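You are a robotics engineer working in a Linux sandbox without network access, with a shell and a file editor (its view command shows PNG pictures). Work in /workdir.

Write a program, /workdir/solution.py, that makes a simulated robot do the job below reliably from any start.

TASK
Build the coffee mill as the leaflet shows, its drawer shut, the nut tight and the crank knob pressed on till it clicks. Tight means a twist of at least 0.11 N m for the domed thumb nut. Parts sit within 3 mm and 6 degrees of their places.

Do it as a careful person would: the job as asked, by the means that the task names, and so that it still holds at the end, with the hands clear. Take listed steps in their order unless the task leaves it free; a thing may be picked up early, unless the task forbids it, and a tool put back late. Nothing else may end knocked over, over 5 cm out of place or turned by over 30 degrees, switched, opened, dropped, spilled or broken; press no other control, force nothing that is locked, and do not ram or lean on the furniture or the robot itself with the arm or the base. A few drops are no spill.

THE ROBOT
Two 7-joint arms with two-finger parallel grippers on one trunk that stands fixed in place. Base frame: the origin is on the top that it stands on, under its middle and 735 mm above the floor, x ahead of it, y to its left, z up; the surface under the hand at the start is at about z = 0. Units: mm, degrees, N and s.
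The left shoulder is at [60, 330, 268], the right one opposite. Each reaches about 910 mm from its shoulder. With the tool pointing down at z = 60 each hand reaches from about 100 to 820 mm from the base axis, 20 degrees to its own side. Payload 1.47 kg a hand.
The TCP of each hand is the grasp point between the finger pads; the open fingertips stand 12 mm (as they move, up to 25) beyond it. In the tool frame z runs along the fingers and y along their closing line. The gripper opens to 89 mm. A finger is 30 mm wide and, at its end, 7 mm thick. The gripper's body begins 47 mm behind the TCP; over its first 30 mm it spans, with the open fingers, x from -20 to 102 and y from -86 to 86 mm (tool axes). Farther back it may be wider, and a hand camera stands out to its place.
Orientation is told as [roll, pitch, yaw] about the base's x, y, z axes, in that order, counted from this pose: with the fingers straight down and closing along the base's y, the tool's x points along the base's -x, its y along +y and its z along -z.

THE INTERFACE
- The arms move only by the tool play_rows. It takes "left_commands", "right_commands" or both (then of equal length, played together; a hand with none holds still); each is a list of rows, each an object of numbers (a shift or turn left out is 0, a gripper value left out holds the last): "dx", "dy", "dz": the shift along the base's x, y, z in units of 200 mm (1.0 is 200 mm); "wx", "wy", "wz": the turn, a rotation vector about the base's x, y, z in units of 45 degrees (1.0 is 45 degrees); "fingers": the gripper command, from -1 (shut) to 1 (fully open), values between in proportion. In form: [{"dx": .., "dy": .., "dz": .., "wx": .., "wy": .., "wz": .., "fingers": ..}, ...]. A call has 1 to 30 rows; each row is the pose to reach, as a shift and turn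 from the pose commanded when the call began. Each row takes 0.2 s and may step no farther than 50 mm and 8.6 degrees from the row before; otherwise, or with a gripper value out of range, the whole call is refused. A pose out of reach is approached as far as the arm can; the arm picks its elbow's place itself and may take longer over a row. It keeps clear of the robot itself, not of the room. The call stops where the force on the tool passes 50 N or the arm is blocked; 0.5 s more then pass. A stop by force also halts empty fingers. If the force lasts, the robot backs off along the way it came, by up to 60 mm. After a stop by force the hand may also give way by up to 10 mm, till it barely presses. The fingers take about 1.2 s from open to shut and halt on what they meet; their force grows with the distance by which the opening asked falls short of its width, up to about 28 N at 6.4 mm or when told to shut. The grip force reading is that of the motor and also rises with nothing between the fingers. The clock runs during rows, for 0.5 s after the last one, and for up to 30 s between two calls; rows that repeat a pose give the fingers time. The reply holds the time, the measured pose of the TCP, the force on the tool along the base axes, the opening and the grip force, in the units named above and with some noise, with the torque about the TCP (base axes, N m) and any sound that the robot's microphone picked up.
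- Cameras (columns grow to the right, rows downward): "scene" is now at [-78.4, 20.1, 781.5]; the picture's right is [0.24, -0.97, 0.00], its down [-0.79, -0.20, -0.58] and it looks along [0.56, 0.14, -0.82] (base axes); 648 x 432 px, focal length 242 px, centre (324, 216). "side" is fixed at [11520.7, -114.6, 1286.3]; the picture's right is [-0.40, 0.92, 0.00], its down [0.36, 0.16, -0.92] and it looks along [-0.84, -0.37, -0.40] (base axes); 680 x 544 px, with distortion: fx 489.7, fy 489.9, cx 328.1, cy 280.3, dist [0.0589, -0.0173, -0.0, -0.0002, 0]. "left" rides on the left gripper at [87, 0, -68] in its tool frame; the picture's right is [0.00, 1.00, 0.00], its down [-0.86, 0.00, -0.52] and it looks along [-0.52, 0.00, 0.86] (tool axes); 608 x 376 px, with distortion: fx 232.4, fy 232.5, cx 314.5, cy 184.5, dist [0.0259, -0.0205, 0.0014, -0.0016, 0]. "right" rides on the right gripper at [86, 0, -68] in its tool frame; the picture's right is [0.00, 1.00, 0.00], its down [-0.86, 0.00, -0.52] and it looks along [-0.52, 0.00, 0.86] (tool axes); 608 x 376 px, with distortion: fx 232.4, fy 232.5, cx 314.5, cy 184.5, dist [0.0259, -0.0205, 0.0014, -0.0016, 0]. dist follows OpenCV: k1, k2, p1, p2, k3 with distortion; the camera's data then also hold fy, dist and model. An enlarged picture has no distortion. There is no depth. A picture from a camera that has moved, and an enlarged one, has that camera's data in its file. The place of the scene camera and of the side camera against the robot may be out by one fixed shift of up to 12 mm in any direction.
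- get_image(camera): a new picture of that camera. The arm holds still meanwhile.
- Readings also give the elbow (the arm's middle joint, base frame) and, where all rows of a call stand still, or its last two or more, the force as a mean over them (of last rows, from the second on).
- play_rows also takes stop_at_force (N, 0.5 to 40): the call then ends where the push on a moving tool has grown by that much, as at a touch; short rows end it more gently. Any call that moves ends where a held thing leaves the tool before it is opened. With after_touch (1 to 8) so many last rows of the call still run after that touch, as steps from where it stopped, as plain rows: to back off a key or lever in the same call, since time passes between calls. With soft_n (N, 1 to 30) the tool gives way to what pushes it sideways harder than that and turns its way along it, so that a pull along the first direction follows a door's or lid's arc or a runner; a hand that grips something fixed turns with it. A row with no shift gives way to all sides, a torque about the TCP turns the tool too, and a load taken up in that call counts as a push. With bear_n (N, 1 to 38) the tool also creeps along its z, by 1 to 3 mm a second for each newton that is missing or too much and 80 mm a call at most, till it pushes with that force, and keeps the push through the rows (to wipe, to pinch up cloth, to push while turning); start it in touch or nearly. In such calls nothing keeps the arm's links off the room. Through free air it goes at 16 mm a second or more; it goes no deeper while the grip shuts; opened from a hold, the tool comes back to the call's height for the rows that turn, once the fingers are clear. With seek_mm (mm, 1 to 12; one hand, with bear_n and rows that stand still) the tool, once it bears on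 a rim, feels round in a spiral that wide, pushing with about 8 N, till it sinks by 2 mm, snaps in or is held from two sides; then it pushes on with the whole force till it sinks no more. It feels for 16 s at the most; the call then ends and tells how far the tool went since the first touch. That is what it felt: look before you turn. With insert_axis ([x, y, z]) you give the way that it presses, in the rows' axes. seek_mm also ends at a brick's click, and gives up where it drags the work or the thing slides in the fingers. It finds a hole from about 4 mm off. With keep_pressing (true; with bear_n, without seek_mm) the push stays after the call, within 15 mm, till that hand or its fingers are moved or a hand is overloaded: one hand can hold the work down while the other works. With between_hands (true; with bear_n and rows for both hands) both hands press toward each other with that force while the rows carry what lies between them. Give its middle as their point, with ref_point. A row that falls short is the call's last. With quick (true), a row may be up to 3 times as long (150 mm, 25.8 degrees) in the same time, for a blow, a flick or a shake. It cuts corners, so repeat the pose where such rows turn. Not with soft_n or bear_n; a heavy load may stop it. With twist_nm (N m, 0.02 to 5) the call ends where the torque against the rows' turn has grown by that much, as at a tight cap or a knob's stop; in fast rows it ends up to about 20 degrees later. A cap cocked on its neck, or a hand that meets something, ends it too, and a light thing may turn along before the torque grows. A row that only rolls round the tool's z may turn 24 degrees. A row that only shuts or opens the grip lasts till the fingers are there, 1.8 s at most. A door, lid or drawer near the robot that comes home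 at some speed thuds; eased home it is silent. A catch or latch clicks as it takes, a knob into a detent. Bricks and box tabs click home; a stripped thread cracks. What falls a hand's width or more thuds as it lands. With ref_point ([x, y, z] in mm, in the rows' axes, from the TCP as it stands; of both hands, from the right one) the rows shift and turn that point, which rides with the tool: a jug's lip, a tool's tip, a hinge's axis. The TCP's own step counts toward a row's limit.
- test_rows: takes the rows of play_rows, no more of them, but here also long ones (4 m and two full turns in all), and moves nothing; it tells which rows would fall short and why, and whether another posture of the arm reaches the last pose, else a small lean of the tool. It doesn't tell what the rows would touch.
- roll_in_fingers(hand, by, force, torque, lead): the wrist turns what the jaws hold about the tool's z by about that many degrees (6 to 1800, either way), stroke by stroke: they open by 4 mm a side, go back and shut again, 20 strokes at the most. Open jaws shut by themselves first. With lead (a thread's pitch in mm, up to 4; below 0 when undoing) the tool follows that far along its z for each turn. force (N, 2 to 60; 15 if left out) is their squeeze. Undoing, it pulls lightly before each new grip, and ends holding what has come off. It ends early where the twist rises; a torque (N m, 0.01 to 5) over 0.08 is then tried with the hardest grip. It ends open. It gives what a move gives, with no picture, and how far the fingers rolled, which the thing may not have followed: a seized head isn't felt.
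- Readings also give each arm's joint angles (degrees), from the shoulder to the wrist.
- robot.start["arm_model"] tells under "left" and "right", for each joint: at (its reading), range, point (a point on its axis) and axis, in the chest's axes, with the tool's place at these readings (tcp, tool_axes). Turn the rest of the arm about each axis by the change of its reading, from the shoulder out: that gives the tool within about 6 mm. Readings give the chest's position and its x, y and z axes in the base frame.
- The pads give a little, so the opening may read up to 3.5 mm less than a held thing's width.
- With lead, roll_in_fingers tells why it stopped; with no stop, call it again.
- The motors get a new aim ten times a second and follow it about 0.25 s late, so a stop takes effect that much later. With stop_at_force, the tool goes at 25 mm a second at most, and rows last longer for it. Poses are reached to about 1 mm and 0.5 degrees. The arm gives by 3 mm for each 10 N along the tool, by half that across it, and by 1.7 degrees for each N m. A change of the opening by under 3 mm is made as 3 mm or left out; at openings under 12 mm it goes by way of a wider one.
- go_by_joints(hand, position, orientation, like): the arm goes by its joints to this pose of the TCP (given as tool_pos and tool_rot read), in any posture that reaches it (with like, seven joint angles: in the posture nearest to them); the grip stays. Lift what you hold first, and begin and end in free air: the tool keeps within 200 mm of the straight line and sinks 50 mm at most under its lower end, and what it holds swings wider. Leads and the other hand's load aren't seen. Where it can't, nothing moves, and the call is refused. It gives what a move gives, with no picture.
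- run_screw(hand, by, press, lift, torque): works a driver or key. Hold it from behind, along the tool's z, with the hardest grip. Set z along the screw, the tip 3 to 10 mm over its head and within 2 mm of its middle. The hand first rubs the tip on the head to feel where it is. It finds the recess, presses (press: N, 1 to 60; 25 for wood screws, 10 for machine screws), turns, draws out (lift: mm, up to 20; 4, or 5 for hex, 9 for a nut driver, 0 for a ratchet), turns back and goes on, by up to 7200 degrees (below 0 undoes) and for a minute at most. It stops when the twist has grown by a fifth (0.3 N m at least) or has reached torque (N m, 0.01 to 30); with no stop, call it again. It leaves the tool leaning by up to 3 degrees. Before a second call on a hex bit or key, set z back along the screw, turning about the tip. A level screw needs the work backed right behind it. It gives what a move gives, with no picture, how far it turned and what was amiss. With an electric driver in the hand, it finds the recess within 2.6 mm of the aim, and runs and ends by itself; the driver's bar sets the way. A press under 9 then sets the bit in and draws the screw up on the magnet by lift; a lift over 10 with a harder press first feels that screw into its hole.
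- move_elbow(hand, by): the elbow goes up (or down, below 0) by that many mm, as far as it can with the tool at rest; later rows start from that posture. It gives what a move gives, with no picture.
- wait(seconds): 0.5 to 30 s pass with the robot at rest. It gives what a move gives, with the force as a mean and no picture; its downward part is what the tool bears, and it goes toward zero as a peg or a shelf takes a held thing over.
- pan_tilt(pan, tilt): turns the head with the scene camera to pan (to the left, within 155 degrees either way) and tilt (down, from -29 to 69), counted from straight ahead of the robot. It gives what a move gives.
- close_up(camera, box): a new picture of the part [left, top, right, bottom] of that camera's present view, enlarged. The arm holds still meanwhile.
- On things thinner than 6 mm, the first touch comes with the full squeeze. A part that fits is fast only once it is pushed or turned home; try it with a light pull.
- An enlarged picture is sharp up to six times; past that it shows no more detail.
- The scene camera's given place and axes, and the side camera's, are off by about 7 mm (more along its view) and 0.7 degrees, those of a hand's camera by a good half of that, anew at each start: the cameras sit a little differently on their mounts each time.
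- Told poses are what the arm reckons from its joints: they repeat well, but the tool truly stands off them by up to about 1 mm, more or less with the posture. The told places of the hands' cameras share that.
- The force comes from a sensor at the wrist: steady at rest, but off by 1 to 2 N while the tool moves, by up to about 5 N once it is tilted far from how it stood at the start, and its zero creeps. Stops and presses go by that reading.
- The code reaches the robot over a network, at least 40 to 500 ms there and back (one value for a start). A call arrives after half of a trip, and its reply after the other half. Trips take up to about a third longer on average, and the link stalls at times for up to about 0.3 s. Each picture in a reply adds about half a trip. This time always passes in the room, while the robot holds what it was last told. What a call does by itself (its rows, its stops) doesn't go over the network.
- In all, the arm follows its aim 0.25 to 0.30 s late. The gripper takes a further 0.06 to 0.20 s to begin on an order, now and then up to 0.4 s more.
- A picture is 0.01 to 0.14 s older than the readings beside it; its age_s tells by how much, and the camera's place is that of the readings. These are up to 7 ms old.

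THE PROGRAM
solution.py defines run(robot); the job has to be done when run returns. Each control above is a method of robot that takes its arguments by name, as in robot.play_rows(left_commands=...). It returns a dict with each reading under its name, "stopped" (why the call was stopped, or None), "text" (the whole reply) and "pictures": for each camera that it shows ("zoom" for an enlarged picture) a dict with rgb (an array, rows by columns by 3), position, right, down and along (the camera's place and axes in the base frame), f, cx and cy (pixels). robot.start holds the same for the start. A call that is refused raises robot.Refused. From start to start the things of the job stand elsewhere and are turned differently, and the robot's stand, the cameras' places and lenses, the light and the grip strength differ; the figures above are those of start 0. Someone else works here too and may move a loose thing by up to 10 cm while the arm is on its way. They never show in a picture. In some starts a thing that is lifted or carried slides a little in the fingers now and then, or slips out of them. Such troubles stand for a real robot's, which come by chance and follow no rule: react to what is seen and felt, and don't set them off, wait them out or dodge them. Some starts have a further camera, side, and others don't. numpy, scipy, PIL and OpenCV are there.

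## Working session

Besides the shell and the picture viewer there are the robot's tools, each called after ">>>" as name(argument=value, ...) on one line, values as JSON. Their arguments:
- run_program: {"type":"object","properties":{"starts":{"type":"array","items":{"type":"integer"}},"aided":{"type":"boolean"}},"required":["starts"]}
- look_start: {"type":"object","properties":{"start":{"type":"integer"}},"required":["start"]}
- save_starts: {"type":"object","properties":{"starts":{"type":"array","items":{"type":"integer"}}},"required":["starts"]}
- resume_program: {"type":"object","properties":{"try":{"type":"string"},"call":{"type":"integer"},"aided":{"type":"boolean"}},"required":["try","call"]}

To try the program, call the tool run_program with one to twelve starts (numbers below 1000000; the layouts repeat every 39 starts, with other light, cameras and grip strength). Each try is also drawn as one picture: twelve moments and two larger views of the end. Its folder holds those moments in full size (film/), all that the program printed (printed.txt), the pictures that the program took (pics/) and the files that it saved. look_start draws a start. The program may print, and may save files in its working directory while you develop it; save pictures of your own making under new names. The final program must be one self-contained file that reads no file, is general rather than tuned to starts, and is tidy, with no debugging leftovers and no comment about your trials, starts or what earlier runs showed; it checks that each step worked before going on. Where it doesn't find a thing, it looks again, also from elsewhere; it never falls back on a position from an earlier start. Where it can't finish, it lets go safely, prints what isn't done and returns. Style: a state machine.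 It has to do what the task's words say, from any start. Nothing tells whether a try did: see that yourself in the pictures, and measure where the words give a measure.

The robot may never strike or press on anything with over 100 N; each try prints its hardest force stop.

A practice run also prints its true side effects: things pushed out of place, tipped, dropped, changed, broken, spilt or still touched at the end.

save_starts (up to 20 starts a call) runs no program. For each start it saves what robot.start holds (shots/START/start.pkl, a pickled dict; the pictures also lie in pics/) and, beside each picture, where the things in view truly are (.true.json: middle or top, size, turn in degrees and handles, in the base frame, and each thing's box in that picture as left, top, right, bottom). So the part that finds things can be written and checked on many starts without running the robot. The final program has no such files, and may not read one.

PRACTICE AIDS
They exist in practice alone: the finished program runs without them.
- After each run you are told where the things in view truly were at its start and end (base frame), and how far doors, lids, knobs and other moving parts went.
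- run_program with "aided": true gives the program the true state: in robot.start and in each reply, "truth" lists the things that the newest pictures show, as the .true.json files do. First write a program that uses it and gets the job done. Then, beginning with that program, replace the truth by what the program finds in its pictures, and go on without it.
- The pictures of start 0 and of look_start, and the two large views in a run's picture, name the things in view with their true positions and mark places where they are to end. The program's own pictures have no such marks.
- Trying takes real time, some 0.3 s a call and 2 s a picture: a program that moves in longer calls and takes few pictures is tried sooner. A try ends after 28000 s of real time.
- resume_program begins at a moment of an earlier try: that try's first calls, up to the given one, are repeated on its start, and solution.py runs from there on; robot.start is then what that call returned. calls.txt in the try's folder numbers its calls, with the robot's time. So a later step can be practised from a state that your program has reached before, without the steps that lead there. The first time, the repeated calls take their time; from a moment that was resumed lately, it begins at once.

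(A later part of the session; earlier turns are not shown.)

```bash
cd /workdir && cat src/d_kit.py src/e_plan.py
```

```text
# ---------------------------------------------------------------- the kit

BOARD_HALF = np.array([384.0, 274.0])
BOARD_HEIGHT = 9.0
CASE_HEIGHT = 98.0
CRANK_ARM = 78.1
SPINDLE_TIP = np.array([0, 0, 109.0])
PIN_TIP = np.array([CRANK_ARM, 0, 25])
DOME_CENTRE, DOME_RADIUS = np.array([0, 0, 9.6]), 11.4
DRAWER_KNOB = np.array([0, -25.6, 25])

ON_BOARD = {'board': np.eye(4), 'rim': np.eye(4), 'easel': frame((0, 75, 0)), 'stand': frame((-160, 0, 0)),
            'rests': frame((266.5, -140, 0)), 'case': frame((0, -45, 0)), 'spindle': frame((-160, 0, 18))}
CASE_TOP = Shape(Block((-60, 60), (-58, 58), (90.4, 98)),
                 Turned([(20.6, 98), (20.62, 98), (20.62, 98.02), (20.6, 98.02)]))
FIXTURES = {
    'table': Shape(Block((0, 1300), (-800, 800), (-50, 0)), spacing=2000),
    'board': Shape(Block((-390, 390), (-280, 280), (-50, 0)), spacing=2000),
    'rim': Shape(*(Block(xs, ys, (-BOARD_HEIGHT, 0.4), side)
                   for xs, ys in (((384, 390), (-280, 280)), ((-384, 384), (274, 280))) for side in over(Z, 0, 180)),
                 spacing=2000),
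    'easel': Shape(Block((-212, 212), (0, 60), (0, 300), spun(-27 * X)), Block((-212, 212), (60, 195), (0, 200)),
                   spacing=50),
    'stand': Shape(*(Block((-20, 4.5), (4.5, 20), (0, 18), side) for side in over(Z, 0, 90, 180, 270))),
    'rests': Shape(*(Block((x - 4, x + 4), (-20, 20), (0, 8)) for x in (-39, 39))),
    'case': Shape(*CASE_TOP.solids, Block((-61.5, 61.5), (-53, 59.5), (0, 10)), Block((-54, 54), (-52, 52), (56, 90.4)),
                  Block((-54, -30.25), (-52, 52), (10, 56)), Block((30.25, 54), (-52, 52), (10, 56)),
                  Block((-30.25, 30.25), (44, 52), (10, 56))),
    'finished mill': Shape(Turned([(0, 0), (50, 0), (50, 160), (20, 205), (0, 205)], sides=8), spacing=2000),
    'other hand': Shape(Block((-70, 115), (-70, 70), (-310, -35)), Block((-16, 16), (-35, 35), (-35, 25)),
                        spacing=2000),
}
GROUND = ('table', 'board')


@dataclass
class Hold:
    """Where the pads may meet a part: y of the pose is their closing line, z their usual way in. The fingertips go
    `depth` beyond that point, or fall short of that by one of `shortfalls`. The hand may tilt about the closing line
    within `tilts`, and meet the point at one of the `offsets` from the pads' middle. A hold that is not firm only
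    serves to move the part about."""
    at: tuple
    width: float
    depth: float
    yaw: float = 0.0
    roll: float = 0.0
    cost: float = 0.0
    tilts: tuple = (0, 180)
    offsets: tuple = (0, -6, 6, -11, 11)
    shortfalls: tuple = (0, 3)
    is_firm: bool = True

    @property
    def pose(self):
        return placed(pointing_down(self.yaw, 0, self.roll), self.at)


@dataclass
class Seat:
    """A part's place in the case's frame. The other figures are distances from there, back along the way in: where it
    arrives, where it first meets its guide, between which it may be let go, and within which it is past all that could
    catch it. A `centred` part sets the loose spindle upright on its way. `sag` is a point of the part and the turn
    about it by which it may tip once let go."""
    pose: np.ndarray
    guide: str
    arrive: float
    entry: float
    let_go: tuple = (0.0, 0.0)
    past: float = 5.0
    lift_cost: float = 0.25
    centred: bool = False
    is_level: bool = False
    sag: tuple = None

    @property
    def back(self):
        return -Y if self.is_level else Z

    @property
    def sags(self):
        tipped = [turned_about(np.eye(4), self.sag[0], share * self.sag[1]) for share in (0.5, 1) if self.sag]
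        return [np.eye(4)] + tipped


@dataclass
class Part:
    """`attitudes` are the turns, from upright, in which it can lie, the usual one first. `play`, `droop` and `wobble`
    tell how far it is usually off in the fingers: in mm along the pads, and in degrees about their closing line and
    toward a pad. `clarity` is the agreement with a picture that it has at the least when its pose is right."""
    shape: Shape
    seat: Seat
    holds: list
    attitudes: list
    tone: str
    is_round: bool = True
    is_mirror: bool = False
    play: float = 2.0
    droop: float = 0.15
    wobble: float = 0.02
    clarity: float = 0.7

    @property
    def leanings(self):
        """The turns in which it may lean on something."""
        return over(Y, 25, 50, 70, 115, 140) if self.is_round else over(X, 30, 60, -30, -60) + over(Y, 30, 60, -30, -60)


PARTS = {
    'drawer': Part(
        shape=Shape(Block((-29.4, -25.9), (0, 94), (0, 43)), Block((25.9, 29.4), (0, 94), (0, 43)),
                    Block((-25.9, 25.9), (0, 3.5), (0, 43)), Block((-25.9, 25.9), (90.5, 94), (0, 43)),
                    Block((-25.9, 25.9), (3.5, 90.5), (0, 3.5)), Block((-35.8, 35.8), (-6, 0), (0, 49.5)),
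                    Turned([(0, 6), (4.2, 6), (4.2, 14), (8.8, 18), (8.8, 25.6), (0, 25.6)],
                           frame((0, 0, 25), 90 * X), 16)),
        seat=Seat(frame((0, -52, 11.8)), 'case', 115, 94, (48, 69), lift_cost=0.5, is_level=True,
                  sag=((0, 80, 0), 6 * X)),
        holds=[*(Hold((0, y, 31), 59, 8, yaw, cost=cost) for yaw in (90, 270) for y, cost in ((27, 0), (45, 6))),
               *(Hold((x, -3, 47), 6, 3, yaw, cost=40, tilts=(30, 60), offsets=(0,), is_firm=False)
                 for x in (-33.5, 33.5) for yaw in (0, 180))],
        attitudes=over(Y, 0, 90, -90, 180), tone='warm', is_round=False, play=0.05, droop=0.05, clarity=0.5),
    'spindle': Part(
        shape=Shape(Turned([(0, -16), (4, -16), (4, 0), (11, 0), (11, 3), (5, 3), (5, 91), (0, 91)], sides=24),
                    Block((-3.2, 3.2), (-3.2, 3.2), (91, 99)),
                    Turned([(0, 99), (3, 99), (3, 108), (2, 109), (0, 109)], sides=16)),
        seat=Seat(frame((0, 0, 78)), 'case', 58, 16),
        holds=[Hold((0, 0, 78), 10, 9), Hold((0, 0, 55), 10, 5, cost=2)],
        attitudes=over(Y, 94.4, 0), tone='steel', droop=1, clarity=0.6),
    'cone': Part(
        shape=Shape(Turned([(5.5, 0), (13.5, 0), (9, 25), (5.5, 25)])),
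        seat=Seat(frame((0, 0, 81)), 'spindle', 124, 106, (6, 34), centred=True),
        holds=[Hold((0, 0, 17), 22, 4, tilts=(0, 20)),
               Hold((0, 0, 11), 25.5, 7, cost=8, tilts=(30, 50), offsets=(-11, 11), shortfalls=(0,)),
               Hold((0, 0, 8), 26, 7, cost=8, tilts=(60, 60), offsets=(-14, 14)),
               Hold((0, 0, 8), 26, 5, cost=8, tilts=(70, 180))],
        attitudes=over(Y, 0, 100.2, 180), tone='dark', wobble=1),
    'ring burr': Part(
        shape=Shape(Turned([(15.5, 0), (20, 0), (20, 29.4), (19.4, 30), (14.2, 30)])),
        seat=Seat(frame((0, 0, 78)), 'case', 127, 20, (0, 14)),
        holds=[Hold((0, 0, 24), 40, 4), Hold((0, 0, 15), 40, 5, cost=2)],
        attitudes=over(Y, 0, 90, 180), tone='dark'),
    'hopper': Part(
        shape=Shape(Turned([(20.8, 0), (25, 0), (25, 11), (34.4, 18.3), (44.5, 33.5), (45.8, 44), (42.7, 44),
                            (41.3, 34.5), (32, 20.5), (20.8, 12)], sides=48)),
        seat=Seat(frame((0, 0, 98)), 'case', 110, 10),
        holds=[Hold((0, 43, 39), 5.5, 4, 0, -6), Hold((0, 43, 39), 5.5, 4, 180, 6),
               Hold((0, 0, 5), 50, 4, cost=10, tilts=(110, 180), is_firm=False)],
        attitudes=over(Y, 0, 59.8, 180), tone='warm', droop=3, wobble=4),
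    'lid': Part(
        shape=Shape(Turned([(5.6, 0), (41, 0), (41, 5.5), (46.4, 5.5), (46.4, 8.6), (13.1, 14.7), (13.1, 24),
                            (5.6, 24)], sides=48)),
        seat=Seat(frame((0, 0, 136.5)), 'spindle', 70, 50.5, past=3, centred=True),
        holds=[Hold((0, 0, 20.5), 26.2, 4)],
        attitudes=over(Y, 0, 180, 160), tone='warm'),
    'setting ring': Part(
        shape=Shape(Turned([(5.6, 0), (17, 0), (17, 7.3), (16.1, 8.2), (5.6, 8.2)])),
        seat=Seat(frame((0, 0, 160.5)), 'spindle', 46, 26.5),
        holds=[Hold((0, 0, 5.5), 34, 3.2)],
        attitudes=over(Y, 0, 90), tone='warm'),
    'crank': Part(
        shape=Shape(Block((-11, -3.7), (-11, 11), (0, 8)), Block((3.7, 11), (-11, 11), (0, 8)),
                    Block((-3.7, 3.7), (-11, -3.7), (0, 8)), Block((-3.7, 3.7), (3.7, 11), (0, 8)),
                    Block((11, 70), (-5.7, 5.7), (0, 8)),
                    Turned([(0, 0), (10, 0), (10, 8), (3.5, 8), (3.5, 25), (0, 25)], frame((CRANK_ARM, 0, 0)), 24)),
        seat=Seat(frame((0, 0, 169)), 'spindle', 38, 18, sag=((9, 0, 0), 10 * Y)),
        holds=[*(Hold((x, 0, 5.5), width, 3.2, yaw, cost=cost)
                 for yaw in (0, 180) for x, width, cost in ((0, 22, 0), (34, 11.4, 8))),
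               *(Hold((CRANK_ARM, 0, 17), 7, 5, yaw, cost=20, is_firm=False) for yaw in range(0, 360, 30))],
        attitudes=over(X, 0, 30, -30, 90, -90), tone='warm', is_round=False, droop=3, clarity=0.8),
    'nut': Part(
        shape=Shape(Turned([(0, 10), (4, 10), (4, 0), (11.2, 0), (11.2, 12), (9.5, 16), (5.3, 19), (0, 20)])),
        seat=Seat(frame((0, 0, 183)), 'spindle', 22, 4, past=2.5),
        holds=[Hold((0, 0, 9), 22.4, 5)],
        attitudes=over(Y, 0, 88, 180), tone='steel', is_mirror=True, clarity=0.6),
    'knob': Part(
        shape=Shape(Turned([(3.6, 0), (8.65, 0), (8.65, 5.6), (13.1, 19.5), (13.6, 26.2), (10.1, 35), (0.01, 35),
                            (0.01, 18), (3.6, 18)])),
        seat=Seat(frame((CRANK_ARM, 0, 178.5)), 'crank', 32, 15.5, past=8),
        holds=[Hold((0, 0, 23), 27, 8)],
        attitudes=over(Y, 77.4, 0, 180), tone='red', droop=2, wobble=3, clarity=0.6),
}
SHAPES = {**FIXTURES, **{name: part.shape for name, part in PARTS.items()}}


# ---------------------------------------------------------------- free ways

AMPLE_ROOM = 45.0
STAND_OFF = 65.0


def tightness(room, least, penalty):
    return np.where(room > least, np.maximum(10 - room, 0) ** 2 / 8, penalty)


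class Bench(dict):
    """The poses of the things that are known to stand on the table, by name."""

    def room(self, centres, radii, names=None):
        """The distance from each set of balls to the nearest of the named things, or of all."""
        radii = np.broadcast_to(radii, centres.shape[:-1])
        room = np.full(radii.shape, AMPLE_ROOM)
        for name in self.keys() if names is None else self.keys() & set(names):
            shape, local = SHAPES[name], carry(inverse(self[name]), centres)
            near = box_distance(local - shape.middle, shape.half) - radii < room
            room[near] = np.minimum(room[near], shape.distance(local[near]) - radii[near])
        return room.min(-1)

    def sight(self, eyes, point, names=None):
        """How far the lines from the eyes to the point pass from the things."""
        return self.room(eyes[:, None] + np.linspace(0, 0.88, 30)[:, None] * (point - eyes)[:, None], 0.0, names)


def cheapest_way(cost, start, end):
    """The cells of the cheapest way across a grid, after the first; none if it is barred."""
    cell = np.arange(cost.size).reshape(cost.shape)
    pairs = ((cell[:-1], cell[1:], 1.0), (cell[:, :-1], cell[:, 1:], 0.8),
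             (cell[:-1, :-1], cell[1:, 1:], 1.3), (cell[:-1, 1:], cell[1:, :-1], 1.3))
    first, second = (np.concatenate([pair[i].ravel() for pair in pairs]) for i in (0, 1))
    lengths = np.concatenate([np.full(pair[0].size, pair[2]) for pair in pairs])
    graph = sparse.csr_matrix((lengths * (cost.flat[first] + cost.flat[second]), (first, second)), (cost.size,) * 2)
    total, before = sparse.csgraph.dijkstra(graph, False, cell[end], return_predecessors=True)
    way = [cell[start]]
    while np.isfinite(total[way[-1]]) and way[-1] != cell[end]:
        way.append(before[way[-1]])
    return way[1:]


class Hand(Arm):
    """An arm that finds its way among the things."""

    def __init__(self, robot, side, bench):
        super().__init__(robot, side)
        self.bench = bench

    def hand_room(self, poses, gaps, names=None):
        return self.bench.room(*hand_balls(poses, gaps), names)

    def arm_room(self, joints, reached):
        _, points, axes = self.chain.forward(joints)
        elbow, wrist, flange = points[:, 3], points[:, 4], points[:, 6]
        forearm = axes[:, 4] * ((elbow - wrist) * axes[:, 4]).sum(1, keepdims=True)
        centres = [wrist + share * forearm for share in np.linspace(0, 1, 8)]
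        centres += [elbow, flange, flange + 60 * axes[:, 6]]
        room = self.bench.room(np.stack(centres, 1), 58.0)
        return np.where(reached & (self.chain.slack(joints) > 4), room, -np.inf)

    def strain(self, poses):
        """What it costs the arm to reach each pose; infinite where it cannot."""
        joints, reached = self.chain.upright(poses)
        room, slack = self.arm_room(joints, reached), self.chain.slack(joints)
        cost = np.maximum(25 - slack, 0) ** 2 / 20 + np.maximum(30 - room, 0) / 3 + np.abs(joints[:, 6]) / 60
        return np.where(room > 5, cost, np.inf)

    def toll(self, joints, reached=True):
        """What passing each posture costs. A load is kept low and over the board, where a fall does least harm."""
        poses = self.chain.forward(joints)[0]
        room = np.minimum(self.hand_room(poses, self.gap), self.arm_room(joints, reached))
        wanted, risk = 40, 0
        if self.load:
            room = np.minimum(room, self.bench.room(carry(poses @ self.load_pose, SHAPES[self.load].skin), 3.0))
            beyond = box_distance(carry(inverse(self.bench['board']), poses[:, :3, 3])[:, :2], BOARD_HALF - 60)
            wanted, risk = 22, poses[:, 2, 3] / 40 * (1 + np.maximum(beyond, 0) / 20)
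        return np.where(room > 0, 1 + risk + np.maximum(wanted - room, 0) ** 2 / 4, np.inf)

    def route(self, origin, target):
        """The postures along a free way to the target, found among all heights over the direct swing."""
        (first, last), _ = self.chain.upright(np.array([origin, target]))
        fine = self.chain.forward(np.linspace(first, last, 21))[0]
        shift, turn = norm(np.diff(fine[:, :2, 3], axis=0)).max(), norm(turn_between(fine[:-1], fine[1:])).max()
        count = 20 * max(shift / 28, turn / 7.5)
        swing = np.linspace(first, last, int(count) + 2)
        ends = origin[2, 3], target[2, 3]
        levels = np.union1d(np.arange(min(ends), max(*ends, 440) + 1, 20), ends)
        poses = np.repeat(self.chain.forward(swing)[0], len(levels), 0)
        poses[:, 2, 3] = np.tile(levels, len(swing))
        joints, reached = self.chain.solve(poses, np.repeat(swing, len(levels), 0))
        toll = self.toll(joints, reached).reshape(len(swing), -1)
        start, end = (0, np.searchsorted(levels, ends[0])), (-1, np.searchsorted(levels, ends[1]))
        toll[start] = toll[end] = 1
        return joints[cheapest_way(toll, start, end)]

    def follow(self, way, target):
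        """Goes along the way in as few joint moves as are no worse than it."""
        tolls = self.toll(way)
        while len(way):
            for count in range(len(way), 0, -1):
                short = self.toll(np.linspace(self.joints, way[count - 1], 2 * count + 1)[2:])
                if short.max() <= 1.3 * tolls[:count].max() + 2 and short.mean() <= 1.15 * tolls[:count].mean() + 1:
                    break
            poses = list(self.chain.forward(way[:count])[0])
            if count == len(way):
                poses[-1] = target
            if self.distance_to(poses[-1]) < 60:
                self.move(poses[-1], step=25)
            else:
                try:
                    self.swing(poses[-1], way[count - 1])
                except Refused:
                    self.move(*poses)
            way, tolls = way[count:], tolls[count:]

    def travel(self, *choices):
        """Goes to the first of the poses to which there is a free way; if it is hemmed in, it first steps aside."""
        steps = [-self.goal[:3, 2]] + [spin[:3, 0] + 0.2 * Z for spin in over(Z, *range(0, 360, 45))]
        lanes = [np.array(line(self.goal, shifted(self.goal, 80 * step), 10)) for step in steps]
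        tolls = np.array([self.toll(*self.chain.upright(lane)).sum() for lane in lanes])
        for lane in [[]] + [list(lanes[i]) for i in np.argsort(tolls)[:3] if np.isfinite(tolls[i])]:
            for target in choices:
                way = self.route([self.goal, *lane][-1], target)
                if len(way):
                    self.play(lane)
                    return self.follow(way, target)
        raise Trouble('no free way was found')

    def face(self, point, distance, direction):
        """Goes to where the camera sees the point from that far, looking along the direction as nearly as it can."""
        poses = np.array([pointing_down(yaw, tilt) for yaw in range(0, 360, 15) for tilt in range(-50, 91, 10)])
        in_tool = CAMERA_IN_TOOL[:3, 3] + distance * np.array([-np.sin(0.3), 0, np.cos(0.3)])
        poses[:, :3, 3] = point - poses[:, :3, :3] @ in_tool
        eyes = (poses @ CAMERA_IN_TOOL)[:, :3, 3]
        cost = 60 * norm(unit(point - eyes) - unit(np.array(direction, float))) + 3 * self.strain(poses)
        cost += 3 * np.maximum(12 - self.bench.sight(eyes, point, ['easel']), 0)
        cost[self.hand_room(poses, self.gap) < 25] = np.inf
        self.travel(*(poses[i] for i in np.argsort(cost)[:8] if np.isfinite(cost[i])))

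    def choose(self, poses, gaps, names=None, costs=0.0):
        """The pose that is easiest to reach and keeps the hand clear of the named things, also at the stand-off."""
        costs = costs + self.strain(poses) + self.strain(poses @ frame(-STAND_OFF * Z)) / 2
        for back in (0, STAND_OFF / 2, STAND_OFF):
            costs += tightness(self.hand_room(poses @ frame(-back * Z), gaps, names), 1.0, np.inf)
        if not np.isfinite(costs).any():
            raise Trouble('there is no room for the hand')
        return poses[costs.argmin()]

    def lifted(self, pose):
        """The lowest tool pose straight above this one where the load is as clear of things as the hand allows."""
        poses = np.array([shifted(pose, height * Z) for height in range(20, 160, 10)])
        room = self.bench.room(carry(poses @ self.load_pose, SHAPES[self.load].skin), 0.0)
        is_free = np.cumprod((self.hand_room(poses, self.gap) > 1) & (room > -3))
        return poses[np.argmax(np.where(is_free, np.minimum(room, 8), -np.inf))]

    def park(self):
        """Goes up and out to its own side, where it hides nothing."""
        outward = np.sign(self.chain.shoulder[1])
        pose = placed(pointing_down(180 + 20 * outward), self.chain.shoulder + (300, 110 * outward, 150))
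        if 'case' in self.bench:
            self.travel(pose)
        else:
            self.move(placed(self.goal, np.r_[self.goal[:2, 3], max(self.goal[2, 3], 400)]))
            self.swing(pose, self.chain.upright(pose[None])[0][0])
```

```bash
cd /workdir && cat src/f_vision.py
```

```text
# ---------------------------------------------------------------- pictures

LYING = (3, 3, 0.1, 0.1, 0.1, 5)
LEANING = (4, 4, 5, 12, 12, 6)


def sample(image, pixels):
    """The image's values at pixels of the shape (rows, columns, 2)."""
    return cv2.remap(image, pixels.astype(np.float32), None, cv2.INTER_LINEAR, borderMode=cv2.BORDER_REPLICATE)


def blurred(image, sigma):
    return cv2.GaussianBlur(image, (0, 0), sigma)


class Picture:
    """An undistorted picture, taken from `pose`. `screens` are shapes, with their poses, that may hide things."""

    def __init__(self, data, pose, screens=()):
        self.rgb, self.pose, self.screens = data['rgb'].astype(np.float32), pose, list(screens)
        self.focal, self.centre = data['f'], np.array([data['cx'], data['cy']]) - 0.5
        self.shades = blurred(np.sqrt(self.rgb + 4), 0.8)

    def project(self, points):
        local = carry(inverse(self.pose), points)
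        return self.focal * local[..., :2] / np.maximum(local[..., 2:], 1) + self.centre

    def contains(self, pixels, margin=4):
        return ((pixels > margin) & (pixels < np.array(self.rgb.shape[1::-1]) - margin)).all(-1)

    def scale(self, point):
        """Pixels to the millimetre at this point."""
        return self.focal / norm(point - self.pose[:3, 3])

    def shows(self, points):
        shown = self.contains(self.project(points))
        for shape, pose in self.screens:
            local, eye = carry(inverse(pose), points), carry(inverse(pose), self.pose[:3, 3])
            near = shown & (norm(np.cross(unit(local - eye), shape.middle - eye)) < shape.radius)
            if near.any():
                shown[near] = ~shape.hides(eye, local[near])
        return shown

    def covered(self, height):
        """The pixels that show a screen which stands higher than that."""
        cover = np.zeros(self.rgb.shape[:2], np.uint8)
        cover[0, 0] = 1
        for screen, pose in self.screens:
            for corners in (carry(pose, solid.corners) for solid in screen.solids):
                if corners[:, 2].max() > height:
                    cv2.fillConvexPoly(cover, cv2.convexHull(self.project(corners).astype(np.int32)), 1)
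        return cover > 0

    def outline(self, shape, pose):
        """The samples of the outline that are in view, and the edges' runs there."""
        points, runs = shape.outline(carry(inverse(pose), self.pose[:3, 3]))
        points, runs = carry(pose, points), runs @ pose[:3, :3].T
        shown = self.shows(points)
        return points[shown], runs[shown]

    def normals(self, points, runs):
        """The normals of these runs in the picture, and their lengths in pixels."""
        runs = self.project(points + runs / 2) - self.project(points - runs / 2)
        return unit(runs) @ [[0, -1], [1, 0]], norm(runs)

    def contrast(self, points, normals, lengths, reach):
        """The strength of the edge across each normal, at whole pixels from -reach to reach."""
        steps, tangents = np.arange(-reach - 1, reach + 2), normals @ [[0, 1], [-1, 0]]
        lines = self.project(points)[:, None] + normals[:, None] * steps[:, None]
        along = (tangents * np.maximum(lengths, 4)[:, None])[:, None]
        shades = np.mean([sample(self.shades, lines + share * along) for share in (-0.5, -0.25, 0, 0.25, 0.5)], 0)
        return norm(shades[:, 2:] - shades[:, :-2])

    @cached_property
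    def tints(self):
        """Hue (red over green) and lightness against those of the felt, which is the greenest thing in view."""
        logs = np.log(blurred(self.rgb, 1.3) + 6)
        hue, light = logs[..., 0] - logs[..., 1], logs[..., 1]
        felt = hue <= np.percentile(hue, 6)
        return np.dstack([hue - np.median(hue[felt]), light - np.median(light[felt])])

    @cached_property
    def whiteness(self):
        return np.log(blurred(self.rgb[..., 2], 1.0) + 20)

    def tone_map(self, tone):
        """How well each pixel suits a part of this tone; from 0 to 1."""
        hue, light = self.tints[..., 0], self.tints[..., 1]
        warm, dark = np.clip((hue - 0.12) / 0.1, 0, 1), np.clip((-light - 0.3) / 0.3, 0, 1)
        pale = warm * np.clip((0.6 - hue) / 0.15, 0, 1)
        return {'warm': warm, 'red': np.clip((hue - 0.4) / 0.15, 0, 1), 'dark': np.maximum(dark, 0.5 * pale),
                'steel': np.maximum(pale, 0.6 * dark)}[tone]

    def edge_maps(self, slack):
        """For eight directions of the normal, how clear an edge lies within `slack` pixels; from 0 to 1."""
        across, down = (cv2.Sobel(self.shades, -1, *order, scale=0.25) for order in ((1, 0), (0, 1)))
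        disc, maps = cv2.getStructuringElement(cv2.MORPH_ELLIPSE, (2 * int(slack) + 1,) * 2), []
        offsets = np.mgrid[-6:7, -6:7]
        for angle in np.arange(8) * np.pi / 8:
            cos, sin = np.cos(angle), np.sin(angle)
            streak = np.exp(-(offsets[1] * cos + offsets[0] * sin) ** 2 / 0.6 - (offsets ** 2).sum(0) / 18)
            normal, tangent = (norm(cv2.filter2D(slope, -1, streak / streak.sum()))
                               for slope in (across * cos + down * sin, down * cos - across * sin))
            clear = np.clip((normal - 1.5 * tangent - 0.3) / 0.9, 0, 1).astype(np.float32)
            maps.append(blurred(cv2.dilate(clear, disc), 0.4 + 0.4 * slack))
        return np.array(maps)

    def pixels(self, points, shifts):
        """Row and column of each point after each shift; the picture's corner stands for all that is outside."""
        local = np.float32(carry(inverse(self.pose), points)) + np.float32(shifts @ self.pose[:3, :3])[:, None]
        columns, rows = (self.focal * local[..., i] / local[..., 2] + (self.centre[i] + 0.5) for i in (0, 1))
        inside = (rows >= 0) & (rows < self.rgb.shape[0]) & (columns >= 0) & (columns < self.rgb.shape[1])
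        return (rows * inside).astype(int), (columns * inside).astype(int)

    def likeness(self, maps, points, runs, shifts):
        """How well the edge maps match an outline after each shift."""
        normals, lengths = self.normals(points, runs)
        directions = np.round(heading(normals) / 22.5).astype(int) % 8
        return maps[(directions, *self.pixels(points, shifts))] @ lengths / (lengths.sum() + 1e-6)

    def mirror_likeness(self, pose, shifts):
        """How well the picture shows the nut's dome after each shift."""
        centre = carry(pose, DOME_CENTRE)
        view = unit(self.pose[:3, 3] - centre)
        side = unit(np.cross(view, X))
        axes = np.array([side, np.cross(view, side), view])
        return np.maximum(self.mirrored_felt(centre, axes, shifts), self.mirrored_lamps(centre, axes, shifts))

    def mirrored_felt(self, centre, axes, shifts):
        """A dome on the felt is green where it mirrors the felt, and only there."""
        disc = grid(*[np.linspace(-1.35, 1.35, 19)] * 2) @ axes[:2]
        disc, view = disc[norm(disc) < 1.36], axes[2]
        facing = np.sqrt(np.maximum(1 - norm(disc) ** 2, 0))
        rise = 2 * facing * (disc[:, 2] + facing * view[2]) - view[2]
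        shines = np.clip(rise / 0.3 + 1.5, 0, 1)
        seen = np.clip((self.tints[..., 0][self.pixels(centre + DOME_RADIUS * disc, shifts)] - 0.15) / 0.12, 0, 1)
        return 1.1 * seen @ (shines / shines.sum() - (1 - shines) / (1 - shines).sum())

    def mirrored_lamps(self, centre, axes, shifts):
        """Wherever a dome stands, it is whiter than all round it where it mirrors the ceiling."""
        spot = centre + DOME_RADIUS * unit(axes[2] + Z)
        circle = np.array([spin[:2, 0] for spin in over(Z, *range(0, 360, 30))]) @ axes[:2]
        inner, outer = (self.whiteness[self.pixels(spot + ring, shifts)]
                        for ring in (np.vstack([2.2 * circle[::2], 4.4 * circle[1::2]]), 12 * circle))
        peak = np.sort(inner, 1)[:, 6:].mean(1)
        return np.minimum(1.15 * (peak - outer.max(1)), 0.65 * (inner.mean(1) - outer.mean(1))).clip(max=0.85)

    def agreement(self, shape, pose):
        """The share of the visible outline that lies on edges of the picture; rare directions count for more."""
        points, runs = self.outline(shape, pose)
        normals, lengths = self.normals(points, runs)
        if not len(points):
            return 0.0
        near = int(0.35 * self.scale(pose[:3, 3])) + 1
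        strength = self.contrast(points, normals, lengths, 3 * near + 2)
        on_edge = strength[:, 2 * near + 2:4 * near + 3].max(1)
        directions = np.round(heading(normals) / 45).astype(int) % 4
        weights = lengths / np.sqrt(np.bincount(directions, lengths)[directions] + 1e-6)
        return np.clip((on_edge - 1.2 * np.median(strength, 1) - 0.1) / 0.4, 0, 1) @ weights / weights.sum()

    def edge_errors(self, shape, pose, reach):
        """How far the picture's edges lie off the outline, in pixels: the points, the errors, their weights and
        how they change with a shift of each point."""
        points, runs = self.outline(shape, pose)
        normals, lengths = self.normals(points, runs)
        if not len(points):
            return points, lengths, lengths, points
        reach = int(reach * self.scale(pose[:3, 3])) + 3
        strength = self.contrast(points, normals, lengths, reach)
        before, middle, after = strength[:, :-2], strength[:, 1:-1], strength[:, 2:]
        steps = np.arange(1 - reach, reach)
        peaks = np.where((middle > before) & (middle >= after), middle, 0)
        best = np.arange(len(points)), (np.minimum(peaks, 3) * np.exp(-(steps / reach) ** 2)).argmax(1)
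        bend = (before - 2 * middle + after)[best]
        errors = steps[best[1]] + np.clip((before - after)[best] / (2 * bend - 1e-9), -1, 1)
        weights = np.clip((peaks[best] - 0.25) / 1.2, 0, 1) * np.minimum(lengths / 8, 1)
        local = carry(inverse(self.pose), points)
        slopes = np.c_[normals, -(normals * local[:, :2]).sum(1) / local[:, 2]] * self.focal / local[:, 2:]
        return points, errors, weights, slopes @ self.pose[:3, :3].T


def pose_rates(pose, points, slopes):
    """How edge errors change with a shift and a turn (degrees) of the pose along and about its own axes."""
    return np.hstack([slopes @ pose[:3, :3], np.radians(np.cross(points - pose[:3, 3], slopes)) @ pose[:3, :3]])


def robust_step(rates, errors, weights, spread, offset, width):
    """The change of the parameters that explains most errors, held to a prior that lies `offset` behind."""
    step, stiffness = np.zeros(len(spread)), 1 / np.square(spread)
    for _ in range(6):
        trust = weights / (1 + ((errors - rates @ step) / width) ** 2)
        normal = rates.T @ (rates * trust[:, None]) + np.diag(stiffness)
        step = np.linalg.solve(normal, rates.T @ (trust * errors) - stiffness * offset)
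    return step


def fit(shape, pose, picture, spread, about=None, reaches=(2, 1.5, 1, 0.6, 0.4)):
    """Moves the shape onto the picture's edges. It may be off by `spread`, along and about the axes of `about`."""
    about = frame(carry(pose, shape.middle)) if about is None else about
    within, moved = inverse(about) @ pose, np.zeros(6)
    for reach in reaches:
        points, errors, weights, slopes = picture.edge_errors(shape, about @ within, reach)
        width = 0.6 + 0.25 * reach * picture.scale(pose[:3, 3])
        step = robust_step(pose_rates(about, points, slopes), errors, weights, spread, moved, width)
        about, moved = about @ frame(step[:3], step[3:]), moved + step
    return about @ within


def seek(picture, shape, poses, shifts, spread, about=None):
    """The pose that fits best, sought at all shifts from each of the poses, and its agreement with the picture."""
    maps, found = picture.edge_maps(0.9 * picture.scale(poses[0][:3, 3])), []
    for pose in poses:
        points, runs = picture.outline(shape, pose)
        if len(points):
            every = slice(None, None, len(points) // 150 + 1)
            match = picture.likeness(maps, points[every], runs[every], shifts)
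            found.append((match.max(), shifted(pose, shifts[match.argmax()])))
    fits = [fit(shape, pose, picture, spread, about) for _, pose in sorted(found, key=lambda entry: -entry[0])[:2]]
    rated = [(pose, picture.agreement(shape, pose)) for pose in fits]
    return max(rated, key=lambda entry: entry[1], default=(poses[0], 0.0))


def seek_mirror(picture, shape, pose, reach):
    """Like `seek`, for the nut: it is found by what it mirrors. From close by its edges tell its place and attitude;
    they are faint when it stands."""
    shifts = square(reach, 0.5)
    match = picture.mirror_likeness(pose, shifts)
    pose = shifted(pose, shifts[match.argmax()])
    if match.max() < 0.45:
        return pose, 0.0
    yaws = [0] if abs(pose[2, 2]) > 0.9 else range(0, 360, 15)
    poses = [turned_about(pose, carry(pose, shape.middle), yaw * Z) for yaw in yaws]
    fitted, agreement = seek(picture, shape, poses, square(6, 1), LYING)
    if pose[2, 2] < 0.9:
        return fitted, agreement
    return (pose, min(match.max(), 1)) if picture.scale(pose[:3, 3]) < 5 else (fitted, min(agreement + 0.15, 1))


def resting(shape, turn, at, floor):
    """The pose in which the shape, so turned, lies on the floor with its middle over `at`."""
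    pose = turn @ frame(-shape.middle)
    return shifted(pose, (at[0], at[1], floor - carry(pose, shape.corners)[:, 2].min()))


def grid(*axes):
    return np.stack(np.meshgrid(*axes, indexing='ij'), -1).reshape(-1, len(axes))


def square(reach, step, height=0.0):
    """Shifts over a level square, and up and down by `height`."""
    steps, levels = (step * np.arange(-int(far / step), int(far / step) + 1) for far in (reach, height))
    return grid(steps, steps, levels)


def find_board(picture):
    """The board's pose, from its felt and the easel's place on it; and how well that fits, from 0 to 1."""
    xs, ys, near = np.arange(0, 1300, 5), np.arange(-800, 800, 5), np.arange(-520, 521, 5)
    pixels = picture.project(grid(xs, ys, [BOARD_HEIGHT])).reshape(len(xs), len(ys), 2)
    green = np.clip(2 - sample(picture.tints[..., 0], pixels) / 0.08, -1, 1) * picture.contains(pixels)
    found = []
    for yaw in range(0, 360, 2):
        local = carry(spun(-yaw * Z), grid(near, near, [0]))[:, :2]
        outside = box_distance(local, BOARD_HALF)
        easel = box_distance(local - ON_BOARD['easel'][:2, 3] - (0, 90), (212, 90)) < 0
        pattern = np.select([easel, outside < 0, outside < 40], [-1.0, 1.0, -1.0]) * np.where(outside > -40, 2, 1)
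        kernel = pattern.reshape(len(near), -1) / np.abs(pattern).sum()
        match = cv2.filter2D(green, -1, kernel, borderType=cv2.BORDER_CONSTANT)
        row, column = np.unravel_index(match.argmax(), match.shape)
        found.append((match.max(), xs[row], ys[column], yaw))
    match, x, y, yaw = max(found)
    return frame((x, y, BOARD_HEIGHT), yaw * Z), match


def search(picture, part, turns, places, floor, count=3, by_tone=True):
    """The likeliest poses, apart from each other, of a part that lies at one of the places in one of the turns."""
    shape, slack = part.shape, 1.6 * picture.scale(np.r_[places.mean(0), floor])
    maps = np.vstack([picture.edge_maps(slack), np.maximum(picture.tone_map(part.tone), not by_tone)[None]])
    maps[:, picture.covered(floor + (1 if part.is_mirror else 0.2))] = 0.3
    probes = [shape.middle] if part.is_mirror else shape.skin[:30]
    tiles, found = np.round(places / 90), []
    for tile in np.unique(tiles, axis=0):
        offsets = np.c_[places - 90 * tile, np.zeros(len(places))][(tiles == tile).all(1)]
        for turn in turns:
            pose = resting(part.shape, turn, 90 * tile, floor)
            suits = maps[8][picture.pixels(carry(pose, probes), offsets)].mean(1)
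            shifts, suits = offsets[suits > 0.4], suits[suits > 0.4]
            if not len(shifts):
                continue
            if part.is_mirror:
                match = picture.mirror_likeness(pose, shifts)
            else:
                points, runs = shape.sketch(carry(inverse(pose), picture.pose[:3, 3]))
                match = picture.likeness(maps, carry(pose, points), runs @ pose[:3, :3].T, shifts) * np.sqrt(suits)
            found.append((match.max(), shifted(pose, shifts[match.argmax()])))
    chosen, mark = [], shape.skin[0]
    for match, pose in sorted(found, key=lambda entry: -entry[0]):
        if len(chosen) < count and all(norm(carry(pose, mark) - carry(other, mark)) > 12 for _, other in chosen):
            chosen.append((match, pose))
    return chosen
```

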